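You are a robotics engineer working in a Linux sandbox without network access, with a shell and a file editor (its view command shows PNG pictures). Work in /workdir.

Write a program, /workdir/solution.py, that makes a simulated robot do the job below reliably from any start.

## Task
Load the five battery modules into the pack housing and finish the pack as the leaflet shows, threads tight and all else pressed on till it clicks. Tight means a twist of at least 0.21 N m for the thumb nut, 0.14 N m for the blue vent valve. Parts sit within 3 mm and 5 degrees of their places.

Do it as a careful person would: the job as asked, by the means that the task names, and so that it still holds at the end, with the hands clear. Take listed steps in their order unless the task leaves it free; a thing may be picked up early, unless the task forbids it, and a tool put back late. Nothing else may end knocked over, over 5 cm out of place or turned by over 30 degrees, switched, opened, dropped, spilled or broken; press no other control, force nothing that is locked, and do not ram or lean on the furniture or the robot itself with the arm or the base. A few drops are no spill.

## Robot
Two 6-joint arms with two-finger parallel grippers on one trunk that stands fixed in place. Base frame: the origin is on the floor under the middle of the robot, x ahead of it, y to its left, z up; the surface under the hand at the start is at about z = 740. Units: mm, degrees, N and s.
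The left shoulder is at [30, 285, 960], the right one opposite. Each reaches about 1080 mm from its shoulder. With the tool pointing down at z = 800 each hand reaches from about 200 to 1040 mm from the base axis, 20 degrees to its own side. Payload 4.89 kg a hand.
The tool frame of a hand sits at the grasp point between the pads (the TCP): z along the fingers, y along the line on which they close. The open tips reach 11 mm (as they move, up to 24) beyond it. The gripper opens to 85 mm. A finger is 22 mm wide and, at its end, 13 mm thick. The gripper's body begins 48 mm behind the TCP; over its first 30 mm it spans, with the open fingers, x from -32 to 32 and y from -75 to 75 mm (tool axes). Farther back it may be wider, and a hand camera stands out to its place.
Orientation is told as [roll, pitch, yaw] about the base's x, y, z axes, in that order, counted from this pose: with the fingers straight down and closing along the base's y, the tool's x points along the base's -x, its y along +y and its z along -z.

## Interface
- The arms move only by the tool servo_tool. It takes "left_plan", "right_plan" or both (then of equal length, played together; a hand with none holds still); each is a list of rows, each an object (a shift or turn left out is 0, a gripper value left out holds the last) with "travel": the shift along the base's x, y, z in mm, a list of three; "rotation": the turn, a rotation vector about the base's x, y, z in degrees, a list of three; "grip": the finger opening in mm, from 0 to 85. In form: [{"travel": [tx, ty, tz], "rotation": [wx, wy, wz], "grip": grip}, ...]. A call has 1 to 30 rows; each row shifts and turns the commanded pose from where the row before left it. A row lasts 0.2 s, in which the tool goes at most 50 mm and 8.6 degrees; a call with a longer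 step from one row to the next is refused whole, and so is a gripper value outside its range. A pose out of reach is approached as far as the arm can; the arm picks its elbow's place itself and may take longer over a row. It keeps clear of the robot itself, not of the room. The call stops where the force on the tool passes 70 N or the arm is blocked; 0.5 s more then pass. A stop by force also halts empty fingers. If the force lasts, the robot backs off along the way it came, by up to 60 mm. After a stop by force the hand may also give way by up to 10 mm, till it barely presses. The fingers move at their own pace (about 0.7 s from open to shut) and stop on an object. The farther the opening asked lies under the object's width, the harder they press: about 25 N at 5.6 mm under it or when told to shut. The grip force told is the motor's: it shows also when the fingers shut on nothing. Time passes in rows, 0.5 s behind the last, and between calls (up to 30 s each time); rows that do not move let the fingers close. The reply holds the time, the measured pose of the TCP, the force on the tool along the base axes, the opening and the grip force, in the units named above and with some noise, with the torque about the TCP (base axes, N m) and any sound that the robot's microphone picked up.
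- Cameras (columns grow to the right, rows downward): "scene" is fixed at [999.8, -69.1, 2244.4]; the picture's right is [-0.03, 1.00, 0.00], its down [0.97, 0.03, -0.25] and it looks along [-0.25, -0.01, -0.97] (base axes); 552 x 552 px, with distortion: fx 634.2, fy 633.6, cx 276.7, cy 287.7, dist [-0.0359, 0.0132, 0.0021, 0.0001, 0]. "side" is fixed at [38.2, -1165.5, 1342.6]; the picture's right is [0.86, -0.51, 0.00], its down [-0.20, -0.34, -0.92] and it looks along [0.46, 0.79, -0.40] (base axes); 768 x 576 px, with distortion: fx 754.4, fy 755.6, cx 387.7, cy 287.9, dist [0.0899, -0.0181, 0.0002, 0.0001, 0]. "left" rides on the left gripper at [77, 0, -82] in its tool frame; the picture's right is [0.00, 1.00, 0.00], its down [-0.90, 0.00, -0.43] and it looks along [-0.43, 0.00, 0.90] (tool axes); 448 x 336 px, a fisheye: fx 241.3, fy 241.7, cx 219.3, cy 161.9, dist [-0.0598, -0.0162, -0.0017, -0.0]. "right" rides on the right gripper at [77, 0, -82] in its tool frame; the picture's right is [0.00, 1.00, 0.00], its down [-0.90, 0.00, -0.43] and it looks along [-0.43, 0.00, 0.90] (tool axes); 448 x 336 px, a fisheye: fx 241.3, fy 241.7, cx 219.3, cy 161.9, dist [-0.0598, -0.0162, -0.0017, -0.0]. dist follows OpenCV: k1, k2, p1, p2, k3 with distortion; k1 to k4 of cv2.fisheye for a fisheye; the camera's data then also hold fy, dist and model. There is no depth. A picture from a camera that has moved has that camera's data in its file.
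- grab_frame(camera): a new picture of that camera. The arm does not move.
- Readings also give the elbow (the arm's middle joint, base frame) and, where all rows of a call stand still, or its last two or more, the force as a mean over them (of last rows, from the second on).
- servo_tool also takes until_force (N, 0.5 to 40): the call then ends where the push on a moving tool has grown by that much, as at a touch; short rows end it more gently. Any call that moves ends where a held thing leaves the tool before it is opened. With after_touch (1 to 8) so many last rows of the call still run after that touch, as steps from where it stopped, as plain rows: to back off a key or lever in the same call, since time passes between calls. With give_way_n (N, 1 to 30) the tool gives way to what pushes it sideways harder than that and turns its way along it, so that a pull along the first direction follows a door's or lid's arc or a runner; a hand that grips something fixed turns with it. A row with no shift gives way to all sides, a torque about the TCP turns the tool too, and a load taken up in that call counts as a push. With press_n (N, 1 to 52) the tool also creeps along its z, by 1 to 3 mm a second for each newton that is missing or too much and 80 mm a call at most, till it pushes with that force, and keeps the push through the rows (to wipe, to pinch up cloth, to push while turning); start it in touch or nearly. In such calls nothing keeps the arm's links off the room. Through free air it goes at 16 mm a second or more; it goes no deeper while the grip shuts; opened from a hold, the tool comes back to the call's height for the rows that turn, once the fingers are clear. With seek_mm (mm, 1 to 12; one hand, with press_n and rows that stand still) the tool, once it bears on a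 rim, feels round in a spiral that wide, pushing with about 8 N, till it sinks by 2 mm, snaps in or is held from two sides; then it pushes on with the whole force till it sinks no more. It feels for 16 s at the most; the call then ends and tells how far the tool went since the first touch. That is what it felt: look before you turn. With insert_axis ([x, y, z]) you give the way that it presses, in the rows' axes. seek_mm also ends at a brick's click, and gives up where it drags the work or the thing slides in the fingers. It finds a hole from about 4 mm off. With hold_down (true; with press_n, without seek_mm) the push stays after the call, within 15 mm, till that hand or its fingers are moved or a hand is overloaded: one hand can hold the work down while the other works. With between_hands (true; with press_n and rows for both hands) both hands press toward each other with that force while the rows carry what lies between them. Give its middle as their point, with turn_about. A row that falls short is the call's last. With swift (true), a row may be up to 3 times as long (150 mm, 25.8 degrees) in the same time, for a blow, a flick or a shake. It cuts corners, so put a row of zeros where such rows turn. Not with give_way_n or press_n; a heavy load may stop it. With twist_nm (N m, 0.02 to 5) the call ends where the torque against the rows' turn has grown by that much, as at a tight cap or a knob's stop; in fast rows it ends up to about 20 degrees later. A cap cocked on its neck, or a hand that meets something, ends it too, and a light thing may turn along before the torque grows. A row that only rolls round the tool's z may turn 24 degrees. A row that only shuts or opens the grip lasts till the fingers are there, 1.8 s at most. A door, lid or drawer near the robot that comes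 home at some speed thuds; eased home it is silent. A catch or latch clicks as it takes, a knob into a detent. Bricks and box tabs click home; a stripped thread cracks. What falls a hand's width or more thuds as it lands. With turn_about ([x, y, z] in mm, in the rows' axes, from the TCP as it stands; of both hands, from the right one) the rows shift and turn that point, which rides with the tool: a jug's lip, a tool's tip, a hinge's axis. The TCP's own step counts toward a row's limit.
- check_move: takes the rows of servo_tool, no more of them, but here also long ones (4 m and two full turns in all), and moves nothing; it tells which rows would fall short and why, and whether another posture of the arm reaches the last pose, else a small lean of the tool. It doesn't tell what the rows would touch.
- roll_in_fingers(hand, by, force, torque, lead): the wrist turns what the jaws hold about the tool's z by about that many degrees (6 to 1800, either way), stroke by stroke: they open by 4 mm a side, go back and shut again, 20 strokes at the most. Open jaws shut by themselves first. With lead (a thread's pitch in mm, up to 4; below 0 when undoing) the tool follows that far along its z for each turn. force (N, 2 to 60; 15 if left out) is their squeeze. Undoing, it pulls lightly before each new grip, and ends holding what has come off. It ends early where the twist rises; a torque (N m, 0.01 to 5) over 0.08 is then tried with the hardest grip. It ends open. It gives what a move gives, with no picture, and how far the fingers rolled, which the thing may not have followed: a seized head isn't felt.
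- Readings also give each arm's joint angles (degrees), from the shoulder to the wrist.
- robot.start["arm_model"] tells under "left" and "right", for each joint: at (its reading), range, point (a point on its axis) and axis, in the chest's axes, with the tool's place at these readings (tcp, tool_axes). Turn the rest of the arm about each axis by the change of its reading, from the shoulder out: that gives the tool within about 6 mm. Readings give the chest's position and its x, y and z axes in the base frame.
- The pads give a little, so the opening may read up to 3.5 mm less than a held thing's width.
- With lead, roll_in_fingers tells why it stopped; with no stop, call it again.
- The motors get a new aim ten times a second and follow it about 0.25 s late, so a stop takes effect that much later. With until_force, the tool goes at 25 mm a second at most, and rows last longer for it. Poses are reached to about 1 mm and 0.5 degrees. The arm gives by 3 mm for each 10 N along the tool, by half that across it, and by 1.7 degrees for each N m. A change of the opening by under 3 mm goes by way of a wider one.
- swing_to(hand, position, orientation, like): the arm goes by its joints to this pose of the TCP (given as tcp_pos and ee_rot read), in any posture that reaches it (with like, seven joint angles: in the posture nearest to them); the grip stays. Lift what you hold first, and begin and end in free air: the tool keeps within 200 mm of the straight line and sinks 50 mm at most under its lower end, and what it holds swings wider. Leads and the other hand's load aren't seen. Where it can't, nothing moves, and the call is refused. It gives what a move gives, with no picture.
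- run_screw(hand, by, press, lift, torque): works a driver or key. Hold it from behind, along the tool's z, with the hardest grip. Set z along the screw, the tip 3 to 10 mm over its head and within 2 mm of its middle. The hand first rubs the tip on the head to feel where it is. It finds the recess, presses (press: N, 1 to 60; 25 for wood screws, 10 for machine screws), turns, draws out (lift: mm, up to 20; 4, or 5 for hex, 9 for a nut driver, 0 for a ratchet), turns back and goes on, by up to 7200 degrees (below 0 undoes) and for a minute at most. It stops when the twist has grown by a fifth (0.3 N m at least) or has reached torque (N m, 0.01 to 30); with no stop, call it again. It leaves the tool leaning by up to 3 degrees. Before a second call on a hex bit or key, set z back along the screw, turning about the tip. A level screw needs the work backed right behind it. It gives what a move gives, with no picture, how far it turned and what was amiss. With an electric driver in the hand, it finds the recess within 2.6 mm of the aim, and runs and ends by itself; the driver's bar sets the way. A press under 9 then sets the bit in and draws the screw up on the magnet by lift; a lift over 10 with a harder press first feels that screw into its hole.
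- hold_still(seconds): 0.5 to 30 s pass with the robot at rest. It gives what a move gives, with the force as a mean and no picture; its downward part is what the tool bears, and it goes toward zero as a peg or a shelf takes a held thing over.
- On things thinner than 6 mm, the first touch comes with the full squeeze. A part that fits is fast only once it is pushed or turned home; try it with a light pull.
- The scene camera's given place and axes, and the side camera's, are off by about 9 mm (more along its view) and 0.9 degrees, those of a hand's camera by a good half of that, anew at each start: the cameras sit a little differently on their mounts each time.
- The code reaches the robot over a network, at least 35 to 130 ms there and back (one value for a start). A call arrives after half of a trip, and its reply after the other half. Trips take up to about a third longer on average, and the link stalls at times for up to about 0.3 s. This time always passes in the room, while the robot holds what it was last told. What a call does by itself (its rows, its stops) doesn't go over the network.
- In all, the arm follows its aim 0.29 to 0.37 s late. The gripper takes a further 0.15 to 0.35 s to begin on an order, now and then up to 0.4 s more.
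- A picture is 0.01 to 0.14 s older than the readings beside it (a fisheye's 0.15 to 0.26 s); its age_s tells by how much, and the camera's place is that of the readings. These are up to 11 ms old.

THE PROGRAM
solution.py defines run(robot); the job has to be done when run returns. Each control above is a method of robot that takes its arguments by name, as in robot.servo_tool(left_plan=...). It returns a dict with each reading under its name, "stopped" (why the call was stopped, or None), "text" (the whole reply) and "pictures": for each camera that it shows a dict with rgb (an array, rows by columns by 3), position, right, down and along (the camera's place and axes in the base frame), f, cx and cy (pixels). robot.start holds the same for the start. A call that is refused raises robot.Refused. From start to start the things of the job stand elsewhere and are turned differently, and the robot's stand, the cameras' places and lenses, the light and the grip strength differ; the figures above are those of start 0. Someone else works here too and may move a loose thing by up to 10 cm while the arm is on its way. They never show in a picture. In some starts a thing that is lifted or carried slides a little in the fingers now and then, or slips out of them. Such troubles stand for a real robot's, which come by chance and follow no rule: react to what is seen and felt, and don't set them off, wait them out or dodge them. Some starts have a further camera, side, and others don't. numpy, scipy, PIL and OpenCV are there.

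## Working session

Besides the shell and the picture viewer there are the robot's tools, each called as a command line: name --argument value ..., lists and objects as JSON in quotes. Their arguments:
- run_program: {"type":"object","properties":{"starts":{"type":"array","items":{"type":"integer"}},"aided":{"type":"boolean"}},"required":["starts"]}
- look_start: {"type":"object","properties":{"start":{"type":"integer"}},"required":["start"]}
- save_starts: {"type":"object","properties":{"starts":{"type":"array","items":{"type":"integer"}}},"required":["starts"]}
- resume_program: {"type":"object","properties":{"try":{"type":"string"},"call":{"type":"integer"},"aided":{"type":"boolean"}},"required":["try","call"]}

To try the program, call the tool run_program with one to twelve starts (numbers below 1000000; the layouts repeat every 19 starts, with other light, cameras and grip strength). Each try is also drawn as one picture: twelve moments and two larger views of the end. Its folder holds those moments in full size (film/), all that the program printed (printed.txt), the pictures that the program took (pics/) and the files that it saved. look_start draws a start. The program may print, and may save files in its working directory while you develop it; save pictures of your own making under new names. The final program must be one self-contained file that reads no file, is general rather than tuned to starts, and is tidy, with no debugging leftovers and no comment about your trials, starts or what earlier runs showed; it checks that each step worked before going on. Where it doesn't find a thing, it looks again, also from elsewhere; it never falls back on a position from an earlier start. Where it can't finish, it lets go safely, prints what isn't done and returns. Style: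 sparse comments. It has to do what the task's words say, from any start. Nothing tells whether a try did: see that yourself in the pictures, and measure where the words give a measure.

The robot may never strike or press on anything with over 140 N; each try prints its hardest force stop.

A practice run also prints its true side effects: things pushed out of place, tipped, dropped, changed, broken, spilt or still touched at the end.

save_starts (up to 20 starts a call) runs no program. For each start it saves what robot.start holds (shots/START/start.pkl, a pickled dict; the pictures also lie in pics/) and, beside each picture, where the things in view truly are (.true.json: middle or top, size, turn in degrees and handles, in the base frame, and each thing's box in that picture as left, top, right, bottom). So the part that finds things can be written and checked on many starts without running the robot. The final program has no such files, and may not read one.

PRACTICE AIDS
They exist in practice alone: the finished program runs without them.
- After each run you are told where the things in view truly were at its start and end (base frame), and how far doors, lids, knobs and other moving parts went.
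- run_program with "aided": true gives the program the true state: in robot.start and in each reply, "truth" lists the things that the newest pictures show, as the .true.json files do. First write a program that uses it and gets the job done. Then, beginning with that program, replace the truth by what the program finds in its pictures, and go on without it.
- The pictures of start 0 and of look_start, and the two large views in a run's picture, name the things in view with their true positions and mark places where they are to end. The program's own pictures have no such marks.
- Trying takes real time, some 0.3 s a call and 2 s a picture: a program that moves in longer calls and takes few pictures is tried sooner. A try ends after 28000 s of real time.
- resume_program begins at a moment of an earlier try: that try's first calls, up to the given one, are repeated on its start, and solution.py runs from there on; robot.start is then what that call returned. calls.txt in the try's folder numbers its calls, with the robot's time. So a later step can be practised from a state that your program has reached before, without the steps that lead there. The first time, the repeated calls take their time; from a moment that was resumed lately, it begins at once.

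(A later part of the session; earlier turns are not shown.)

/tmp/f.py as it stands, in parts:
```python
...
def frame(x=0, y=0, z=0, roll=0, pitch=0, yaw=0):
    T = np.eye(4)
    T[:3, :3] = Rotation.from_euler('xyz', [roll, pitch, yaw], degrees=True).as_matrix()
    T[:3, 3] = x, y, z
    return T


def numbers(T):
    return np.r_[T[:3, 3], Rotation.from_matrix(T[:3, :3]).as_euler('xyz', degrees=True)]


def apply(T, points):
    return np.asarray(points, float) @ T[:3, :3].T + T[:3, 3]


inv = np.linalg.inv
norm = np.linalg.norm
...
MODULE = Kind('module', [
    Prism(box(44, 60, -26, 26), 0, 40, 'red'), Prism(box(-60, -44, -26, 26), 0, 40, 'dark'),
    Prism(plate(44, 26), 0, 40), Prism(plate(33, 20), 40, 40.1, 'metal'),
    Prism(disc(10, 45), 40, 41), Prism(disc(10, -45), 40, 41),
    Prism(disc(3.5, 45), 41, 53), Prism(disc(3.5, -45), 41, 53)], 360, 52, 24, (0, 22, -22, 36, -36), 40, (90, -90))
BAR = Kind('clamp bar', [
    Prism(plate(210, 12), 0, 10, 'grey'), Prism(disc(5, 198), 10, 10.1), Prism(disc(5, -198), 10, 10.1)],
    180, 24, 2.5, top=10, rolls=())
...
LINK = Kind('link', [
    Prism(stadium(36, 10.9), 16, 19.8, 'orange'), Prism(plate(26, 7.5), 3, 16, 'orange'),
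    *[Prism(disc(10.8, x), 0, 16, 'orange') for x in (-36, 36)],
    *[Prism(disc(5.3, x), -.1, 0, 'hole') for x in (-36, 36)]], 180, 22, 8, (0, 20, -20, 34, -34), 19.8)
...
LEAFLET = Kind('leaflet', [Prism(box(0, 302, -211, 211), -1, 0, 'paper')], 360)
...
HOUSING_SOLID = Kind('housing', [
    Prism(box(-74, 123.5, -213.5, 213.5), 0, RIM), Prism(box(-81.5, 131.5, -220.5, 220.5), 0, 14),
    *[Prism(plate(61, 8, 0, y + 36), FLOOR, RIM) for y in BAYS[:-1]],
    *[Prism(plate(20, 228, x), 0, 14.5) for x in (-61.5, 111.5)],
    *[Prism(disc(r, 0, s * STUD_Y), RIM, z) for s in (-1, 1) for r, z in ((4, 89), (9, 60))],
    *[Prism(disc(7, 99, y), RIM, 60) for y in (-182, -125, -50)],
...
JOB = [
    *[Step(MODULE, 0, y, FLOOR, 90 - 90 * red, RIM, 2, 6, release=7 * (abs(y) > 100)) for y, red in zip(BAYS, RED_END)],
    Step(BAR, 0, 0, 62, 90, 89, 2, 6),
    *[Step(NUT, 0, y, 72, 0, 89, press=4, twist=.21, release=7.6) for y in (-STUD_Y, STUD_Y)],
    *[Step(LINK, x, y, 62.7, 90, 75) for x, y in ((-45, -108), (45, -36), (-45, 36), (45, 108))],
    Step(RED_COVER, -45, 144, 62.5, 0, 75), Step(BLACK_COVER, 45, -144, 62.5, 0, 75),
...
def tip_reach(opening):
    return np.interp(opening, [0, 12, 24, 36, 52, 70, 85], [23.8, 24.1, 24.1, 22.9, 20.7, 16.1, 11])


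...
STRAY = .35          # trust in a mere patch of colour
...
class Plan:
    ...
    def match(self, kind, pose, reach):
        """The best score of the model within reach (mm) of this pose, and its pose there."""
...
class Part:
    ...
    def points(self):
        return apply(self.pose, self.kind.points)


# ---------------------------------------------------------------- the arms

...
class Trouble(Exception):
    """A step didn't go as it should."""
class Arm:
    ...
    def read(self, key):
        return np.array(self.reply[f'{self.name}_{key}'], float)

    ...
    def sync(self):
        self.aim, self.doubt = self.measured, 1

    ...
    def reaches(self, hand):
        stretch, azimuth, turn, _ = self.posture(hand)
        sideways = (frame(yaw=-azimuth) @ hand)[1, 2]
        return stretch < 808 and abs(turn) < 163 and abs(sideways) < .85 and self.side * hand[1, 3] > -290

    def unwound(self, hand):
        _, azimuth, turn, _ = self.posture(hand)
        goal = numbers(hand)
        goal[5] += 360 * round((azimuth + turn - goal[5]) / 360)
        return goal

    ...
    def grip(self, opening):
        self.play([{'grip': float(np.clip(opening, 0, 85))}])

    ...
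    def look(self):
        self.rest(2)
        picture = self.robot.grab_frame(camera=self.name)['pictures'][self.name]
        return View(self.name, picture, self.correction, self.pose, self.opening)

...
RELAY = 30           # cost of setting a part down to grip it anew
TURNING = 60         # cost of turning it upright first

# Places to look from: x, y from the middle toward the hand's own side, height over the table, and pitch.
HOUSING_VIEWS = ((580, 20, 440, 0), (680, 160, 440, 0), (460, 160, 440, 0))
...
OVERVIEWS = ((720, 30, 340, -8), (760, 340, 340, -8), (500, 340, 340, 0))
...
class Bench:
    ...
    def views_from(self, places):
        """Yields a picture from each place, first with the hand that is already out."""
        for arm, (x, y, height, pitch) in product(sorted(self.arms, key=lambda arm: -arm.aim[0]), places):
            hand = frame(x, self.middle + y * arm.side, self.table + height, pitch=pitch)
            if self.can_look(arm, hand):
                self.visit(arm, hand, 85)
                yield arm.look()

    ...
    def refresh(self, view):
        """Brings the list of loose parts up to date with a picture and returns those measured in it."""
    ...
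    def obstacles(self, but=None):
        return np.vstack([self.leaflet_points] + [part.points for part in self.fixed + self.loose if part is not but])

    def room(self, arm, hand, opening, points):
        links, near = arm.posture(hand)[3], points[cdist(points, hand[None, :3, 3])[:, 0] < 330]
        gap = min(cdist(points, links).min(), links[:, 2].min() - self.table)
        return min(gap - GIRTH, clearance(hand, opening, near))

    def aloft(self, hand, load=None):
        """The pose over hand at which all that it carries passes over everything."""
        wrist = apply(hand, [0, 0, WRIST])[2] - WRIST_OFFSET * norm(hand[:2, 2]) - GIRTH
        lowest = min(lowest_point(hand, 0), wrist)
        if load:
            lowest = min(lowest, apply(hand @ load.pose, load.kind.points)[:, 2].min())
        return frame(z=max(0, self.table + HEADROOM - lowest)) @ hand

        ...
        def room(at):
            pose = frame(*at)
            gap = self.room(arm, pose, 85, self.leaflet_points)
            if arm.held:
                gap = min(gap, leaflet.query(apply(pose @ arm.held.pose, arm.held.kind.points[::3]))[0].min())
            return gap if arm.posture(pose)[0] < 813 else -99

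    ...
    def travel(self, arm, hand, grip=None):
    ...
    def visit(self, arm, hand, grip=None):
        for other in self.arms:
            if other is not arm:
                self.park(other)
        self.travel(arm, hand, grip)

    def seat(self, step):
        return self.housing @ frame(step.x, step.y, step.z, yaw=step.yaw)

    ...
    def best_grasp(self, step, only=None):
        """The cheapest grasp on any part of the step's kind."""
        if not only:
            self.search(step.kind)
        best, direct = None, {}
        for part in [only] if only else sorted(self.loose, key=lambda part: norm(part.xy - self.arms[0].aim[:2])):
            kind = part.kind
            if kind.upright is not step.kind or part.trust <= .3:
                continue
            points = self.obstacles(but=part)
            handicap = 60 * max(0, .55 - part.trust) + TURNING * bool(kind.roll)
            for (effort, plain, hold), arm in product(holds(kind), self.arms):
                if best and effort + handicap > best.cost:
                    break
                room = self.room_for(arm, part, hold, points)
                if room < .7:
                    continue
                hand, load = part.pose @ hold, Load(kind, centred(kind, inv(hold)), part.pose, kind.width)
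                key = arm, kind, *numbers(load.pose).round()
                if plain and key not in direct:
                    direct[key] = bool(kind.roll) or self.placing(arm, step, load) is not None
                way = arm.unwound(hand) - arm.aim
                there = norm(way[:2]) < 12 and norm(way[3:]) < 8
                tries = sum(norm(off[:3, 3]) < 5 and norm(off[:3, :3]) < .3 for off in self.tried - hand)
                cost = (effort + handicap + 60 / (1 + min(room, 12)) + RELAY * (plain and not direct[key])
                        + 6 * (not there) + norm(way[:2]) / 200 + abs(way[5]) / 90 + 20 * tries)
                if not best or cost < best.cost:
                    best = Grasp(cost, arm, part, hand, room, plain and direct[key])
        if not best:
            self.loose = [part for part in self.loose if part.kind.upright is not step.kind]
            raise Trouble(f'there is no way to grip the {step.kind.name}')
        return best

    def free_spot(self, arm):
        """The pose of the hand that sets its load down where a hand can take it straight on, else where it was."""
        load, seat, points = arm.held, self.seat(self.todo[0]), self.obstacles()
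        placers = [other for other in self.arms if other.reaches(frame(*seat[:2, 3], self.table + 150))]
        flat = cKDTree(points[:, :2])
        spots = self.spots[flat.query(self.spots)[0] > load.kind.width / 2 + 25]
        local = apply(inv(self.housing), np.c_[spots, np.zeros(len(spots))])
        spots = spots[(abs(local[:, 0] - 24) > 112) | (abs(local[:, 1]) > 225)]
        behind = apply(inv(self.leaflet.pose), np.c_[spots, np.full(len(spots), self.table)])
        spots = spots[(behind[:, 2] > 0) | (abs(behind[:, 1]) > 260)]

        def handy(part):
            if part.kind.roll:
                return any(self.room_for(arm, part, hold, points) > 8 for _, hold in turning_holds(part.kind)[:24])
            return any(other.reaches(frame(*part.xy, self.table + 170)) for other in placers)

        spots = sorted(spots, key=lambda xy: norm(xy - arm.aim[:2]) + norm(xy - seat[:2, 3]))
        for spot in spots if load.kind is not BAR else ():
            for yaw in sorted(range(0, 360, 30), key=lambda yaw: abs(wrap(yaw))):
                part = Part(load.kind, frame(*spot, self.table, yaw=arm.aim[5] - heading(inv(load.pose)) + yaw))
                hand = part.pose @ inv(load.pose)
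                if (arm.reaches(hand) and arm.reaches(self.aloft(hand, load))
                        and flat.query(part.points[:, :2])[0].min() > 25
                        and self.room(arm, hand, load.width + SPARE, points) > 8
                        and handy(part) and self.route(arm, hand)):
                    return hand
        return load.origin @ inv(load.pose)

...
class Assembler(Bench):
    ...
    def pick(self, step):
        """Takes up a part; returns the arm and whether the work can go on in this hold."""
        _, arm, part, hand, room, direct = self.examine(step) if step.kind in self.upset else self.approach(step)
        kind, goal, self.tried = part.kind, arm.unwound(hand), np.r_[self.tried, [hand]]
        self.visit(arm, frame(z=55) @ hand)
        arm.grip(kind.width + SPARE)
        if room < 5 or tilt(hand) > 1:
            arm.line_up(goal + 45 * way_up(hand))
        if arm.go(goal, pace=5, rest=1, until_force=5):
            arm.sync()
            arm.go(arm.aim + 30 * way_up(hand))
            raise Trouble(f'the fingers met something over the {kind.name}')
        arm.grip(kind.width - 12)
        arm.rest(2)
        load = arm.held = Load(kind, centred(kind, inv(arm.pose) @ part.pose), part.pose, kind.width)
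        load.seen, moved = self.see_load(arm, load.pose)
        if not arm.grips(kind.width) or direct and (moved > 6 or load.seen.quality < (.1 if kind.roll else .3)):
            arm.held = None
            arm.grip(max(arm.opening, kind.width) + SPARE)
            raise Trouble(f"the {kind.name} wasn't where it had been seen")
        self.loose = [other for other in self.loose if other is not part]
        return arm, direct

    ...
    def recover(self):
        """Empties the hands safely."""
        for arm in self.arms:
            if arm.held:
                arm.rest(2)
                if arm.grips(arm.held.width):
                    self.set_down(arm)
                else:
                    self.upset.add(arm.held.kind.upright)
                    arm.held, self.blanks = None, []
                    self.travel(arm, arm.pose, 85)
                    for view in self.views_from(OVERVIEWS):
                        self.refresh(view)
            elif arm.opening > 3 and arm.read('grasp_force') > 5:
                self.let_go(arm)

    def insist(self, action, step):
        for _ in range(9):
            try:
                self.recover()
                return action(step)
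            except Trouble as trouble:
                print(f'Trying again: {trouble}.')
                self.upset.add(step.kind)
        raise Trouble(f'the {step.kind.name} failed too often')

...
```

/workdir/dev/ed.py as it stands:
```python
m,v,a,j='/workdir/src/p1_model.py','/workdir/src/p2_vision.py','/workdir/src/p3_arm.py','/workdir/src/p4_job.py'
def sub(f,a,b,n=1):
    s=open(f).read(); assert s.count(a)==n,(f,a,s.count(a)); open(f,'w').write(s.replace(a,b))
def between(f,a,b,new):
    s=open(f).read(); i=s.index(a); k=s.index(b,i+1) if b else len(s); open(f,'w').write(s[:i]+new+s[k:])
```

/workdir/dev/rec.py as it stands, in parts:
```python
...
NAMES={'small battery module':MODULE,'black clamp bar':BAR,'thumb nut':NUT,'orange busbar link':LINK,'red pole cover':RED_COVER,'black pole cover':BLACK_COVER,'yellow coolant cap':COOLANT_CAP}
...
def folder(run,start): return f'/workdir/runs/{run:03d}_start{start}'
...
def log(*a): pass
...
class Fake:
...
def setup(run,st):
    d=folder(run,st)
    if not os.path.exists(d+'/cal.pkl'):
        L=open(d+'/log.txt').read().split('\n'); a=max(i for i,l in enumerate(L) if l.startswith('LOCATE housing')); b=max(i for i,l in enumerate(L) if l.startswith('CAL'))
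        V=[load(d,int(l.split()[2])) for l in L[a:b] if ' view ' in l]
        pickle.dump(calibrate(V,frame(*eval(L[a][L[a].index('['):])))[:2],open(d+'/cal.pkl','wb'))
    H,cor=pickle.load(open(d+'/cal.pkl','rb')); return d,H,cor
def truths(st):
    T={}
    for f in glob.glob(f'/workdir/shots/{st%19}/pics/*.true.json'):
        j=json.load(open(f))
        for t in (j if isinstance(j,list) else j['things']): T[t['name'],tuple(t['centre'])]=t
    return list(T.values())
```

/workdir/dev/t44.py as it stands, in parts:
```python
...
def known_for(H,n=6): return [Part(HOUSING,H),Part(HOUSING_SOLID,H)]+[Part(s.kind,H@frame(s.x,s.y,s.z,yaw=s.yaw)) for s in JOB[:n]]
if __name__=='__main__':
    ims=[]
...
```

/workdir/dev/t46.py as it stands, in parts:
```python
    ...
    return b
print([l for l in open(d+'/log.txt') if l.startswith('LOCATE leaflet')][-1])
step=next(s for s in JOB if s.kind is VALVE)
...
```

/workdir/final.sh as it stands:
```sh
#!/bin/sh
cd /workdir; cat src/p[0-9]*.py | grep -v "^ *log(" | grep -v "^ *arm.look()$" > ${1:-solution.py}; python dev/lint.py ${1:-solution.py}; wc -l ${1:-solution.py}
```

```bash
cd /workdir; cat > /tmp/e5.py <<'EOF'
import sys; sys.path.insert(0,'/workdir/dev')
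from ed import *
sub(j,'''TURNING = 60         # cost of turning it upright first
''','''TURNING = 60         # cost of turning it upright first
AWKWARD = 90         # cost of a grasp at which the part is rather pushed free
''')
sub(j,'''        best, direct = None, {}
        for part in [only] if only else sorted(self.loose, key=lambda part: norm(part.xy - self.arms[0].aim[:2])):
            kind = part.kind
            if kind.upright is not step.kind or part.trust <= .3:
                continue
            points = self.obstacles(but=part)
''','''        parts = [part for part in self.loose if part.kind.upright is step.kind and part.trust > .3]
        best, direct = None, {}
        for part in [only] if only else sorted(parts, key=lambda part: norm(part.xy - self.arms[0].aim[:2])):
            kind, points = part.kind, self.obstacles(but=part)
''')
sub(j,'''                tries = sum(norm(off[:3, 3]) < 5 and norm(off[:3, :3]) < .3 for off in self.tried - hand)
''','''                tries = sum(1 + 2 * (norm(off[:3, 3]) < 5 and norm(off[:3, :3]) < .3)
                            for off in self.tried - hand if norm(off[:3, 3]) < 50)
''')
sub(j,"20 * tries","8 * tries")
sub(j,'''        if not best:
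            self.loose = [part''','''        log('BEST', step.kind.name, best and best.cost)
        awkward = not best or best.cost > AWKWARD + TURNING * bool(best.part.kind.roll)
        if awkward and not only and step.kind in (MODULE, LINK) and self.push_free(parts):
            raise Trouble(f'the {step.kind.name} had to be pushed free')
        if not best:
            self.loose = [part''')
sub(j,'''    def free_spot(self, arm):''','''    def push_free(self, parts):
        """Slides one of the long parts endwise, away from what crowds it; tells whether there was a way."""
        options = []
        for part, direction, arm, yaw in product(parts, (0, 180), self.arms, (0, 180)):
            way, points, half = part.pose @ frame(yaw=direction), self.obstacles(but=part), part.kind.length / 2
            x, y, _ = apply(inv(way), points).T
            distance = min(80, x[(x > 0) & (abs(y) < part.kind.width / 2)].min(initial=999) - half - 15)
            end = apply(way, [[distance, 0, 0]])
            hands = [way @ frame(x - half - 11, 0, tip_reach(0) + 6, yaw=yaw) for x in np.linspace(-9, distance, 6)]
            if (distance > 25 and cdist(self.spots, end[:, :2]).min() < 30 and arm.reaches(self.aloft(hands[0]))
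                    and all(arm.reaches(hand) and self.room(arm, hand, 0, points) > 2 for hand in hands)):
                options.append((cdist(points, end).min() - norm(arm.shoulder - end) / 100, part, arm, hands))
        if not options:
            return False
        _, part, arm, hands = max(options, key=first)
        self.visit(arm, hands[0])
        arm.grip(0)
        start = arm.unwound(hands[0])
        if not arm.go(start, pace=5, rest=1, until_force=5):
            arm.go(arm.unwound(hands[-1]), pace=5, rest=1, until_force=15)
            arm.sync()
            part.pose = frame(*(arm.aim - start)[:2]) @ part.pose
            arm.go(np.r_[start[:2], arm.aim[2:]], pace=15)
        part.doubt()
        return True

    def free_spot(self, arm):''')
sub(v,'''        return apply(self.pose, self.kind.points)''','''        return apply(self.pose, self.kind.points)

    def doubt(self):
        self.kind, self.trust = self.kind.upright, STRAY''')
sub(j,'''np.r_[self.tried, [hand]]
        self.visit(''','''np.r_[self.tried, [hand]]
        part.doubt()
        self.visit(''')
sub(j,'''                    self.upset.add(arm.held.kind.upright)
                    arm.held, self.blanks = None, []
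                    self.travel(arm, arm.pose, 85)
                    arm.look()
                    for view in self.views_from(OVERVIEWS):
                        self.refresh(view)
''','''                    arm.held, self.blanks = None, []
                    self.travel(arm, arm.pose, 85)
''')
sub(j,'''        for _ in range(9):
            try:
                self.recover()
                return action(step)''','''        for attempt in range(12):
            try:
                if attempt:
                    self.recover()
                    for view in self.views_from(OVERVIEWS):
                        self.refresh(view)
                return action(step)''')
EOF
python /tmp/e5.py; ./final.sh /tmp/f.py; cat > dev/t47.py <<'EOF'
from rec import *
import rec,re
def bench(run,st):
    d=folder(run,st); L=open(d+'/log.txt').read().split('\n')
    H=frame(*eval(re.match(r'CAL (\[.*?\])',[l for l in L if l.startswith('CAL')][-1])[1])); l=[l for l in L if l.startswith('LOCATE leaflet')][-1]
    b=Assembler(Fake(st)); b.housing=H; b.table=H[2,3]; b.middle=H[1,3]; b.fixed=[Part(HOUSING_SOLID,H)]
    b.leaflet=Part(LEAFLET,frame(*eval(l[l.index('['):]))); b.leaflet_points=apply(b.leaflet.pose, np.mgrid[0:302:21j, -214:214:30j, 4:5].reshape(3, -1).T)
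    b.spots=np.mgrid[H[0,3]-100:H[0,3]+400:20,H[1,3]-520:H[1,3]+520:20].reshape(2,-1).T
    for t in truths(st):
        k=NAMES.get(t['name'])
        if k: b.loose.append(Part(k,frame(*t['centre'][:2],b.table+12*(k is BAR),yaw=t['yaw']-90*(k is MODULE)),.8))
    b.visit=lambda arm,hand,grip=None: print('   visit',arm.name,numbers(hand))
    for a in b.arms:
        def go(goal,a=a,**k): print('   go',goal); a.aim=goal
        a.go=go; a.grip=lambda o:None; a.sync=lambda:None
    return b
if __name__=='__main__':
    b=bench(34,100); M=[p for p in b.loose if p.kind is MODULE]; b.loose=[p for p in b.loose if p.kind is not MODULE]
    b.loose+=[Part(MODULE,frame(567.3,368,b.table,yaw=-94.9),.8),Part(MODULE,frame(628,390.5,b.table,yaw=-94.5),.8)]
    for _ in range(2):
        try: g=b.best_grasp(JOB[3]); print(g.cost,numbers(g.hand),g.direct,g.room)
        except Trouble as e: print(e,[(p.xy,p.trust) for p in b.loose if p.kind is MODULE]); [setattr(p,'trust',.8) for p in b.loose]
    runs={}
    for d in sorted(glob.glob('/workdir/runs/03[0-4]_*')): r,s=int(d.split('/')[-1][:3]),int(d.split('start')[1]); runs[s%19]=r,s
    for lay in sorted(runs):
        b=bench(*runs[lay]); costs=[]
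        for step in JOB[:12]:
            try:
                g=b.best_grasp(step); b.loose.remove(g.part); b.tried=np.r_[b.tried,[g.hand]]; costs.append(round(g.cost))
            except Trouble as e: costs.append(str(e))
            b.fixed.append(Part(step.kind,b.seat(step)))
        print(lay,costs)
EOF
cd dev; time python t47.py
```

```text
undefined set()
unused {'__init__', 'run', '_', '__post_init__'} unused attrs set()
unknown self attrs {'z1', 'z0'}
long []
1677 /tmp/f.py
   visit left [621.72 310.75 769.85   0.     0.    85.5 ]
   go [621.72 310.75 769.85   0.     0.    85.5 ]
   go [628.71 399.47 769.85   0.     0.    85.5 ]
   go [621.72 310.75 769.85   0.     0.    85.5 ]
the module had to be pushed free [(array([567.3, 368. ]), 0.8), (array([634.98, 479.23]), 0.35)]
13.014792439804088 [567.3  368.   784.75   0.     0.   -94.9 ] True 38.4203569214431
0 [12, 12, 12, 13, 38, 13, 12, 12, 12, 13, 13, 14]
1 [12, 12, 13, 13, 13, 12, 12, 12, 12, 12, 12, 16]
2 [12, 12, 13, 13, 14, 13, 12, 13, 12, 12, 12, 13]
3 [12, 12, 13, 13, 13, 13, 12, 12, 12, 12, 12, 13]
4 [12, 12, 13, 13, 46, 13, 12, 12, 12, 12, 12, 12]
5 [12, 13, 13, 15, 12, 13, 12, 12, 13, 13, 13, 13]
6 [11, 11, 13, 13, 54, 12, 12, 12, 12, 12, 12, 13]
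7 [12, 11, 12, 12, 14, 16, 12, 12, 11, 12, 13, 17]
8 [12, 12, 12, 13, 13, 14, 42, 52, 12, 12, 13, 53]
9 [12, 12, 12, 19, 12, 13, 12, 12, 11, 12, 13, 93]
10 [12, 12, 13, 13, 13, 15, 12, 12, 11, 11, 12, 13]
11 [11, 12, 13, 13, 13, 13, 12, 12, 12, 12, 12, 13]
12 [12, 12, 13, 13, 13, 13, 13, 48, 12, 13, 16, 68]
13 [12, 12, 13, 13, 13, 14, 13, 12, 12, 13, 13, 13]
14 [12, 12, 13, 13, 18, 13, 12, 12, 12, 12, 13, 13]
15 [11, 12, 13, 13, 13, 13, 48, 48, 12, 13, 13, 16]
16 [12, 12, 12, 13, 13, 13, 12, 12, 12, 12, 12, 13]
17 [12, 12, 12, 13, 13, 13, 12, 22, 11, 12, 12, 13]
18 [12, 12, 13, 13, 14, 13, 12, 12, 11, 12, 12, 16]
real	2m24.214s
user	2m8.858s
sys	0m12.417s
```

```bash
cd /workdir && ls && wc -l src/*.py && cat build.sh final.sh && diff -r src src_v034
```

```text
build.sh
dev
final.sh
pics
runs
shots
solution.py
src
src_v018
src_v024
src_v025
src_v030
src_v032
src_v034
start0
   30 src/dev_tail.py
  316 src/p1_model.py
  427 src/p2_vision.py
  160 src/p3_arm.py
  788 src/p4_job.py
 1721 total
#!/bin/sh
cd /workdir; cat src/p[0-9]*.py src/dev_tail.py > solution.py; python -m pyflakes solution.py 2>/dev/null; python -c "import ast;ast.parse(open('solution.py').read())"; wc -l solution.py
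#!/bin/sh
cd /workdir; cat src/p[0-9]*.py | grep -v "^ *log(" | grep -v "^ *arm.look()$" > ${1:-solution.py}; python dev/lint.py ${1:-solution.py}; wc -l ${1:-solution.py}
diff -r src/p2_vision.py src_v034/p2_vision.py
425,427d424
< 
<     def doubt(self):
<         self.kind, self.trust = self.kind.upright, STRAY
diff -r src/p4_job.py src_v034/p4_job.py
14d13
< AWKWARD = 90         # cost of a grasp at which the part is rather pushed free
347d345
<         parts = [part for part in self.loose if part.kind.upright is step.kind and part.trust > .3]
349,350c347,351
<         for part in [only] if only else sorted(parts, key=lambda part: norm(part.xy - self.arms[0].aim[:2])):
<             kind, points = part.kind, self.obstacles(but=part)
---
>         for part in [only] if only else sorted(self.loose, key=lambda part: norm(part.xy - self.arms[0].aim[:2])):
>             kind = part.kind
>             if kind.upright is not step.kind or part.trust <= .3:
>                 continue
>             points = self.obstacles(but=part)
364,365c365
<                 tries = sum(1 + 2 * (norm(off[:3, 3]) < 5 and norm(off[:3, :3]) < .3)
<                             for off in self.tried - hand if norm(off[:3, 3]) < 50)
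---
>                 tries = sum(norm(off[:3, 3]) < 5 and norm(off[:3, :3]) < .3 for off in self.tried - hand)
367c367
<                         + 6 * (not there) + norm(way[:2]) / 200 + abs(way[5]) / 90 + 8 * tries)
---
>                         + 6 * (not there) + norm(way[:2]) / 200 + abs(way[5]) / 90 + 20 * tries)
370,373d369
<         log('BEST', step.kind.name, best and best.cost)
<         awkward = not best or best.cost > AWKWARD + TURNING * bool(best.part.kind.roll)
<         if awkward and not only and step.kind in (MODULE, LINK) and self.push_free(parts):
<             raise Trouble(f'the {step.kind.name} had to be pushed free')
379,404d374
<     def push_free(self, parts):
<         """Slides one of the long parts endwise, away from what crowds it; tells whether there was a way."""
<         options = []
<         for part, direction, arm, yaw in product(parts, (0, 180), self.arms, (0, 180)):
<             way, points, half = part.pose @ frame(yaw=direction), self.obstacles(but=part), part.kind.length / 2
<             x, y, _ = apply(inv(way), points).T
<             distance = min(80, x[(x > 0) & (abs(y) < part.kind.width / 2)].min(initial=999) - half - 15)
<             end = apply(way, [[distance, 0, 0]])
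<             hands = [way @ frame(x - half - 11, 0, tip_reach(0) + 6, yaw=yaw) for x in np.linspace(-9, distance, 6)]
<             if (distance > 25 and cdist(self.spots, end[:, :2]).min() < 30 and arm.reaches(self.aloft(hands[0]))
<                     and all(arm.reaches(hand) and self.room(arm, hand, 0, points) > 2 for hand in hands)):
<                 options.append((cdist(points, end).min() - norm(arm.shoulder - end) / 100, part, arm, hands))
<         if not options:
<             return False
<         _, part, arm, hands = max(options, key=first)
<         self.visit(arm, hands[0])
<         arm.grip(0)
<         start = arm.unwound(hands[0])
<         if not arm.go(start, pace=5, rest=1, until_force=5):
<             arm.go(arm.unwound(hands[-1]), pace=5, rest=1, until_force=15)
<             arm.sync()
<             part.pose = frame(*(arm.aim - start)[:2]) @ part.pose
<             arm.go(np.r_[start[:2], arm.aim[2:]], pace=15)
<         part.doubt()
<         return True
< 
514d483
<         part.doubt()
742a712
>                     self.upset.add(arm.held.kind.upright)
744a715,717
>                     arm.look()
>                     for view in self.views_from(OVERVIEWS):
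>                         self.refresh(view)
749c722
<         for attempt in range(12):
---
>         for _ in range(9):
751,754c724
<                 if attempt:
<                     self.recover()
<                     for view in self.views_from(OVERVIEWS):
<                         self.refresh(view)
---
>                 self.recover()
```

```bash
cd /workdir && cat src/p4_job.py | sed -n 1,420p
```

```text
# ---------------------------------------------------------------- the bench

Grasp = namedtuple('Grasp', 'cost arm part hand room direct')
SPARE = 9            # opening beyond a part's width
HEADROOM = 100       # over the table, on the way
CLOSE_LOOK = 124     # height of the hand over what it looks at
WIND = 158           # the wrist turns this far to either side
GIRTH = 70           # round the middle line of wrist and forearm
PLAY = .4            # left under a part that has been run down its thread
RELAY = 30           # cost of setting a part down to grip it anew
TURNING = 60         # cost of turning it upright first
AWKWARD = 90         # cost of a grasp at which the part is rather pushed free

# Places to look from: x, y from the middle toward the hand's own side, height over the table, and pitch.
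HOUSING_VIEWS = ((580, 20, 440, 0), (680, 160, 440, 0), (460, 160, 440, 0))
LEAFLET_VIEWS = ((720, 20, 480, -15), (750, 200, 520, -20), (620, 100, 520, -15))
OVERVIEWS = ((720, 30, 340, -8), (760, 340, 340, -8), (500, 340, 340, 0))
CLOSE_VIEWS = [(x, y, 210, 0) for x, y in ((520, 330), (520, 560), (780, 540), (780, 330), (760, 110), (450, 110))]


@cache
def holds(kind):
    """Ways to hold a part, least effort first: whether the work can go on so, and the hand's pose in its frame."""
    found = [(effort, True, hold) for effort, hold in turning_holds(kind)]
    for shift, side, high, pitch, roll, yaw in product(
            kind.shifts, (0, 1.5, -1.5, 3, -3), (False, True), (0, 15, -15, 25, -25, 35, -35, 45, -45),
            (0, 8, -8, 16, -16) if kind.period else (0,), range(0, 360, 180 if kind.period else 15)):
        plain = not (high or pitch or roll or kind.roll or kind is MODULE and abs(shift) > 25)
        if (side or high) and (pitch or roll) or high and kind.roll or kind is BAR and not plain:
            continue
        effort = (abs(shift) / 8 * (1 + 3 * (kind.upright is MODULE)) + side ** 2 + 8 * high + abs(pitch) / 3
                  + abs(roll) * 1.2 + RELAY * (not plain))
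        found.append((effort, plain, hold_at(kind, shift, side, high, roll, pitch, yaw)))
    return sorted(found, key=first)


def hold_at(kind, shift=0, side=0, high=False, roll=0, pitch=0, yaw=0):
    hold = frame(shift, side * bool(kind.period), kind.top + 1 if high else kind.tips + 6, roll, pitch, yaw)
    hold = hold @ frame(0, side * (not kind.period), tip_reach(kind.width) - 6)
    return frame(z=max(0, 2 - lowest_point(hold, kind.width + SPARE))) @ hold


def end_hold(kind, end):
    """A hold on one end of a long part that leaves the other end to the other hand."""
    return hold_at(kind, end * max(kind.shifts), pitch=-12, yaw=90 + 90 * end)


@cache
def turning_holds(kind):
    """Effort and hold for turning a tipped part: a short one between the pads, a long one from hand to hand."""
    if not kind.roll:
        return []
    if kind.long:
        return [(0, end_hold(kind, end)) for end in (-1, 1)]
    found, middle, change = [], apply(kind.lie, [0, 0, kind.upright.top / 2]), kind.righted[1]
    for yaw, pitch in product((0, 180) if kind.period else (0,), range(-44, 73, 4)):
        hold = frame(*middle, 0, pitch, yaw) @ frame(z=tip_reach(kind.width) - 10)
        for table in (np.eye(4), change) * 3:
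            lowest = min(lowest_point(inv(table) @ hold, kind.width + spare) for spare in (0, SPARE))
            hold = frame(*max(0, 1.5 - lowest) * table[:3, 2]) @ hold
        aside, _, depth = apply(inv(hold), middle) + [0, 0, tip_reach(kind.width)]
        if abs(aside) < 7 and depth > 2:
            effort = max(tilt(hold), tilt(inv(change) @ hold)) / 3 - 10 - depth / 2
            found += [(effort, frame(yaw=spin) @ hold) for spin in range(0, 1 if kind.period else 360, 15)]
    found.sort(key=first)
    return [(effort, hold) for effort, hold in found if effort < found[0][0] + 3.5]


def centred(kind, pose):
    """A part's pose in the hand's frame once the pads have shut on it."""
    x, _, z, _, _, yaw = numbers(pose)
    axis = pose[:3, 2]
    lean = frame(x, 0, z, pitch=np.degrees(np.arctan2(axis[0], axis[2])))
    return lean @ frame(yaw=180 * round(yaw / 180) * bool(kind.period))


def way_up(hand):
    """The way that leads up between the pads' planes, per mm of height."""
    closing = hand[:3, 1]
    return np.r_[(UP[:3] - closing[2] * closing) / (1 - closing[2] ** 2), 0, 0, 0]


@dataclass
class Load:
    """A part in the fingers: its pose in the hand's frame, as it is and as the camera showed it."""
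    kind: Kind
    pose: np.ndarray
    origin: np.ndarray
    width: float
    seen: Fit = None


class Bench:
    """What is known of the table, and how the hands move over it."""

    def __init__(self, robot):
        self.robot = robot
        self.arms = [Arm(robot, name) for name in SIDES]
        self.todo, self.slack, self.fixed, self.loose = list(JOB), [NUT, VALVE], [], []
        self.upset, self.blanks, self.tried = set(), [], np.zeros((0, 4, 4))
        self.table, self.middle, self.housing, self.leaflet, self.stand = TABLE, 0, None, None, None
        self.leaflet_points, self.tabletop, self.spots = np.full((1, 3), 1e4), None, None

    def park(self, arm):
        home = frame(290, 540 * arm.side, self.table + 320)
        if norm(arm.aim[:3] - home[:3, 3]) > 10:
            self.travel(arm, home)

    def clear_hands(self):
        for arm in self.arms:
            self.park(arm)

    def can_look(self, arm, hand):
        return arm.reaches(hand) and self.room(arm, hand, 85, self.leaflet_points) > 15

    def views_from(self, places):
        """Yields a picture from each place, first with the hand that is already out."""
        for arm, (x, y, height, pitch) in product(sorted(self.arms, key=lambda arm: -arm.aim[0]), places):
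            hand = frame(x, self.middle + y * arm.side, self.table + height, pitch=pitch)
            if self.can_look(arm, hand):
                self.visit(arm, hand, 85)
                yield arm.look()

    def locate(self, kind, find, places):
        """The pose from the first view that leaves no doubt, else from the best one."""
        score, pose = 0, None
        for view in self.views_from(places):
            score, pose = max((score, pose), find(view, self.table), key=first)
            log('LOCATE', kind.name, score, pose is not None and numbers(pose))
            if score > .7:
                break
        if score < .35:
            raise Trouble(f"the {kind.name} wasn't found")
        return pose

    def locate_leaflet(self):
        self.leaflet = Part(LEAFLET, self.locate(LEAFLET, find_leaflet, LEAFLET_VIEWS))
        self.leaflet_points = apply(self.leaflet.pose, np.mgrid[0:302:21j, -214:214:30j, 4:5].reshape(3, -1).T)

    def locate_housing(self):
        """Measures the housing from many sides, which also calibrates the cameras."""
        for attempt in range(3):
            guess, views = self.locate(HOUSING, find_housing, HOUSING_VIEWS[attempt:]), []
            for arm in sorted(self.arms, key=lambda arm: -arm.aim[0]):
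                for y, distance, roll, pitch, yaw in ((60, 250, 0, 0, 70), (0, 230, 0, 25, 0), (40, 250, 0, -15, 0),
                                                      (0, 240, -22, 10, 0), (-40, 220, 0, 0, -10),
                                                      (0, 230, 0, 0, -100), (60, 240, 0, 0, -170)):
                    hand = arm.facing(apply(guess, [24, y * arm.side, 30]), distance,
                                      roll * arm.side, pitch, yaw * arm.side)
                    if self.can_look(arm, hand):
                        self.visit(arm, hand, 85)
                        views.append(arm.look())
            housing, corrections, qualities = calibrate(views, guess)
            log('CAL', numbers(housing), np.array(qualities))
            good = Counter(view.camera for view, quality in zip(views, qualities) if quality > .6)
            if all(good[arm.name] >= 4 for arm in self.arms):
                for arm in self.arms:
                    arm.correction = corrections[arm.name]
                self.housing, self.middle, self.table = housing, housing[1, 3], housing[2, 3]
                self.fixed.append(Part(HOUSING_SOLID, housing))
                return
        raise Trouble("the housing wasn't measured")

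    def get_bearings(self):
        self.locate_leaflet()
        self.locate_housing()
        self.locate_leaflet()
        views = list(self.views_from(OVERVIEWS))
        self.tabletop = np.max([Plan(view, self.table).tabletop for view in views], 0)
        self.spots = np.argwhere(cv2.erode(self.tabletop, disc_kernel(40))[::10, ::10]) * 10 * Plan.CELL + Plan.CORNER
        for view in views:
            self.refresh(view)
        self.search(BAR)
        bar = max((part for part in self.loose if part.kind is BAR), key=lambda part: part.trust)
        self.stand = Part(STAND, frame(*bar.xy, self.table, yaw=heading(bar.pose)))

    def refresh(self, view):
        """Brings the list of loose parts up to date with a picture and returns those measured in it."""
        plan = Plan(view, self.table)
        plan.tabletop |= self.tabletop
        for part in [self.leaflet, *self.fixed]:
            plan.cover(part)
        kept, shown = [], []
        for part in self.loose:
            open_, bare = plan.shares(part)
            if (part.kind.upright not in self.upset and open_ > (.75 if part.kind is BAR else .6)
                    and view.visible(part.points).mean() > .9):
                shown.append(part)
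            elif bare < max(.3, .5 * open_):
                kept.append(part)
        for part in kept:
            plan.cover(part)
        wanted = Counter(step.kind for step in self.todo)
        for kind in self.upset & (wanted - Counter(part.kind.upright for part in kept)).keys():
            for part in plan.strays(kind, shown):
                if all(norm(part.xy - blank) > 15 for blank in self.blanks):
                    kept.append(part)
                    plan.cover(part)
        found = plan.find_parts([kind for kind in wanted if kind not in self.upset])
        for part in shown:
            if np.subtract(*plan.shares(part)) > .4:
                kept.append(Part(part.kind, part.pose, .9 * part.trust))
        self.loose = kept + found
        return found

    def views_round(self, xy, level):
        """Pictures of a place from all sides."""
        def viewpoints(arm):
            azimuth, hands = arm.posture(frame(*xy, level))[1], {}
            for back, turn in product((0, 25, 50, 80, 120, 170), range(-150, 151, 60)):
                hand = frame(*xy - [back, 0], level + CLOSE_LOOK, yaw=azimuth + turn)
                if self.can_look(arm, hand):
                    hands.setdefault(turn, (back, hand))
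            merit = sum(200 - back for back, _ in hands.values()) - norm(arm.aim[:2] - xy) / 50
            return merit, arm, [hands[turn][1] for turn in sorted(hands, reverse=bool(arm.turn > 0))]

        _, arm, hands = max(map(viewpoints, self.arms), key=first)
        views = []
        for hand in hands:
            self.visit(arm, hand, 85)
            views.append(arm.look())
            arm.trim()
        return views

    def inspect(self, part):
        """Looks at a part from all sides and notes how it rests, or that it isn't there."""
        views = self.views_round(part.xy, self.table)
        self.loose.remove(part)
        others = [self.leaflet, *self.fixed, *(other for other in self.loose if other.trust != STRAY)]
        seen = identify(views, part, others, self.table) if views else None
        log('INSPECT', part.kind.name, part.trust, part.xy, len(views), seen and (seen.kind.roll, round(seen.trust, 2), numbers(seen.pose).round(1).tolist()))
        if seen:
            self.loose.append(seen)
        else:
            self.blanks.append(part.xy)
        return seen

    def search_lodged(self, kind):
        """A part that has fallen onto the pack or leans on something, or None."""
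        known = [Part(HOUSING, self.housing), *self.fixed, *(part for part in self.loose if part.trust != STRAY)]
        views = list(self.views_from(HOUSING_VIEWS))
        places = find_lumps(views, kind, self.housing @ frame(25, 0, 68), 125, 240, known)
        for place in places[:2] + [np.r_[blank, self.table + 25] for blank in self.blanks[:2]]:
            views = self.views_round(place[:2], place[2] - 10)
            for middle in find_lumps(views, kind, frame(*place), 50, 50, known)[:2]:
                if part := identify_lump(views, kind, middle):
                    return part
        return None

    def search(self, kind):
        """Looks for a part from high up, then from close by."""
        views = chain(self.views_from(OVERVIEWS), self.views_from(CLOSE_VIEWS))
        while not any(part.kind.upright is kind and part.trust > .3 for part in self.loose):
            view = next(views, None)
            if not view:
                self.blanks = []
                raise Trouble(f"no {kind.name} was found")
            self.refresh(view)

    def obstacles(self, but=None):
        return np.vstack([self.leaflet_points] + [part.points for part in self.fixed + self.loose if part is not but])

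    def room(self, arm, hand, opening, points):
        links, near = arm.posture(hand)[3], points[cdist(points, hand[None, :3, 3])[:, 0] < 330]
        gap = min(cdist(points, links).min(), links[:, 2].min() - self.table)
        return min(gap - GIRTH, clearance(hand, opening, near))

    def aloft(self, hand, load=None):
        """The pose over hand at which all that it carries passes over everything."""
        wrist = apply(hand, [0, 0, WRIST])[2] - WRIST_OFFSET * norm(hand[:2, 2]) - GIRTH
        lowest = min(lowest_point(hand, 0), wrist)
        if load:
            lowest = min(lowest, apply(hand @ load.pose, load.kind.points)[:, 2].min())
        return frame(z=max(0, self.table + HEADROOM - lowest)) @ hand

    def route(self, arm, hand):
        """A way up, over to the place above hand, and round the leaflet where that is in the way; or None."""
        leaflet = cKDTree(self.leaflet_points)

        def room(at):
            pose = frame(*at)
            gap = self.room(arm, pose, 85, self.leaflet_points)
            if arm.held:
                gap = min(gap, leaflet.query(apply(pose @ arm.held.pose, arm.held.kind.points[::3]))[0].min())
            return gap if arm.posture(pose)[0] < 813 else -99

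        def back(at):
            return np.r_[min(at[0] - 60, self.leaflet_points[:, 0].min() - 170), at[1:]]

        start = np.r_[self.aloft(frame(*arm.aim), arm.held)[:3, 3], arm.aim[3:]]
        end = arm.unwound(self.aloft(hand, arm.held))
        least = min(20, room(start) - 2, room(end) - 2)
        for way in ([start, end], [start, back(start), end], [start, back(end), end],
                    [start, back(start), back(end), end]):
            if all(room(at) > least for a, b in zip(way, way[1:]) for at in np.linspace(a, b, 25)):
                return way
        return None

    def travel(self, arm, hand, grip=None):
        way = self.route(arm, hand)
        if not way:
            raise Trouble('there is no clear way')
        if way[0][2] > arm.aim[2] + 1:
            arm.go(way[0], pace=25 if arm.held else 45)
        for at in way[1:]:
            arm.go(at, grip=grip)

    def visit(self, arm, hand, grip=None):
        for other in self.arms:
            if other is not arm:
                self.park(other)
        self.travel(arm, hand, grip)

    def seat(self, step):
        return self.housing @ frame(step.x, step.y, step.z, yaw=step.yaw)

    def placing(self, arm, step, load):
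        """The best pose of the hand with the load in its seat, or None."""
        seat, options = self.seat(step), []
        points = self.obstacles()
        points = points[norm(points[:, :2] - seat[:2, 3], axis=1) < 200]
        for yaw in np.arange(0, 360, step.kind.period or 30):
            hand = seat @ frame(yaw=yaw) @ inv(load.pose)
            if arm.reaches(hand) and arm.reaches(self.aloft(hand, load)):
                room = clearance(frame(z=step.release) @ hand, step.kind.width + 6, points)
                turn = abs(arm.unwound(hand)[5] - arm.aim[5]) if arm.held else 0
                swing = abs(wrap(heading(seat) + yaw - heading(load.origin)))
                if room > (.5 if arm.held else 2) and (step.kind is not BAR or swing < 90):
                    options.append((2 * max(0, 8 - room) + turn / 90, hand))
        return min(options, key=first)[1] if options else None

    def room_for(self, arm, part, hold, points):
        """The gap that the hand keeps on its way down to a hold; below 0 if it can't get there."""
        hand = part.pose @ hold
        if not (arm.reaches(hand) and arm.reaches(self.aloft(hand, Load(part.kind, inv(hold), None, 0)))):
            return -1
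        near = points[norm(points[:, :2] - part.xy, axis=1) < 150]
        sweep = [near - rise * way_up(hand)[:3] for rise in (15, 30) if tilt(hand) > 1]
        return self.room(arm, hand, part.kind.width + SPARE, np.vstack([points, *sweep]))

    def best_grasp(self, step, only=None):
        """The cheapest grasp on any part of the step's kind."""
        if not only:
            self.search(step.kind)
        parts = [part for part in self.loose if part.kind.upright is step.kind and part.trust > .3]
        best, direct = None, {}
        for part in [only] if only else sorted(parts, key=lambda part: norm(part.xy - self.arms[0].aim[:2])):
            kind, points = part.kind, self.obstacles(but=part)
            handicap = 60 * max(0, .55 - part.trust) + TURNING * bool(kind.roll)
            for (effort, plain, hold), arm in product(holds(kind), self.arms):
                if best and effort + handicap > best.cost:
                    break
                room = self.room_for(arm, part, hold, points)
                if room < .7:
                    continue
                hand, load = part.pose @ hold, Load(kind, centred(kind, inv(hold)), part.pose, kind.width)
                key = arm, kind, *numbers(load.pose).round()
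                if plain and key not in direct:
                    direct[key] = bool(kind.roll) or self.placing(arm, step, load) is not None
                way = arm.unwound(hand) - arm.aim
                there = norm(way[:2]) < 12 and norm(way[3:]) < 8
                tries = sum(1 + 2 * (norm(off[:3, 3]) < 5 and norm(off[:3, :3]) < .3)
                            for off in self.tried - hand if norm(off[:3, 3]) < 50)
                cost = (effort + handicap + 60 / (1 + min(room, 12)) + RELAY * (plain and not direct[key])
                        + 6 * (not there) + norm(way[:2]) / 200 + abs(way[5]) / 90 + 8 * tries)
                if not best or cost < best.cost:
                    best = Grasp(cost, arm, part, hand, room, plain and direct[key])
        log('BEST', step.kind.name, best and best.cost)
        awkward = not best or best.cost > AWKWARD + TURNING * bool(best.part.kind.roll)
        if awkward and not only and step.kind in (MODULE, LINK) and self.push_free(parts):
            raise Trouble(f'the {step.kind.name} had to be pushed free')
        if not best:
            self.loose = [part for part in self.loose if part.kind.upright is not step.kind]
            raise Trouble(f'there is no way to grip the {step.kind.name}')
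        return best

    def push_free(self, parts):
        """Slides one of the long parts endwise, away from what crowds it; tells whether there was a way."""
        options = []
        for part, direction, arm, yaw in product(parts, (0, 180), self.arms, (0, 180)):
            way, points, half = part.pose @ frame(yaw=direction), self.obstacles(but=part), part.kind.length / 2
            x, y, _ = apply(inv(way), points).T
            distance = min(80, x[(x > 0) & (abs(y) < part.kind.width / 2)].min(initial=999) - half - 15)
            end = apply(way, [[distance, 0, 0]])
            hands = [way @ frame(x - half - 11, 0, tip_reach(0) + 6, yaw=yaw) for x in np.linspace(-9, distance, 6)]
            if (distance > 25 and cdist(self.spots, end[:, :2]).min() < 30 and arm.reaches(self.aloft(hands[0]))
                    and all(arm.reaches(hand) and self.room(arm, hand, 0, points) > 2 for hand in hands)):
                options.append((cdist(points, end).min() - norm(arm.shoulder - end) / 100, part, arm, hands))
        if not options:
            return False
        _, part, arm, hands = max(options, key=first)
        self.visit(arm, hands[0])
        arm.grip(0)
        start = arm.unwound(hands[0])
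        if not arm.go(start, pace=5, rest=1, until_force=5):
            arm.go(arm.unwound(hands[-1]), pace=5, rest=1, until_force=15)
            arm.sync()
            part.pose = frame(*(arm.aim - start)[:2]) @ part.pose
            arm.go(np.r_[start[:2], arm.aim[2:]], pace=15)
        part.doubt()
        return True

    def free_spot(self, arm):
        """The pose of the hand that sets its load down where a hand can take it straight on, else where it was."""
        load, seat, points = arm.held, self.seat(self.todo[0]), self.obstacles()
        placers = [other for other in self.arms if other.reaches(frame(*seat[:2, 3], self.table + 150))]
        flat = cKDTree(points[:, :2])
        spots = self.spots[flat.query(self.spots)[0] > load.kind.width / 2 + 25]
        local = apply(inv(self.housing), np.c_[spots, np.zeros(len(spots))])
        spots = spots[(abs(local[:, 0] - 24) > 112) | (abs(local[:, 1]) > 225)]
        behind = apply(inv(self.leaflet.pose), np.c_[spots, np.full(len(spots), self.table)])
        spots = spots[(behind[:, 2] > 0) | (abs(behind[:, 1]) > 260)]

        def handy(part):
            if part.kind.roll:
                return any(self.room_for(arm, part, hold, points) > 8 for _, hold in turning_holds(part.kind)[:24])
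            return any(other.reaches(frame(*part.xy, self.table + 170)) for other in placers)
```

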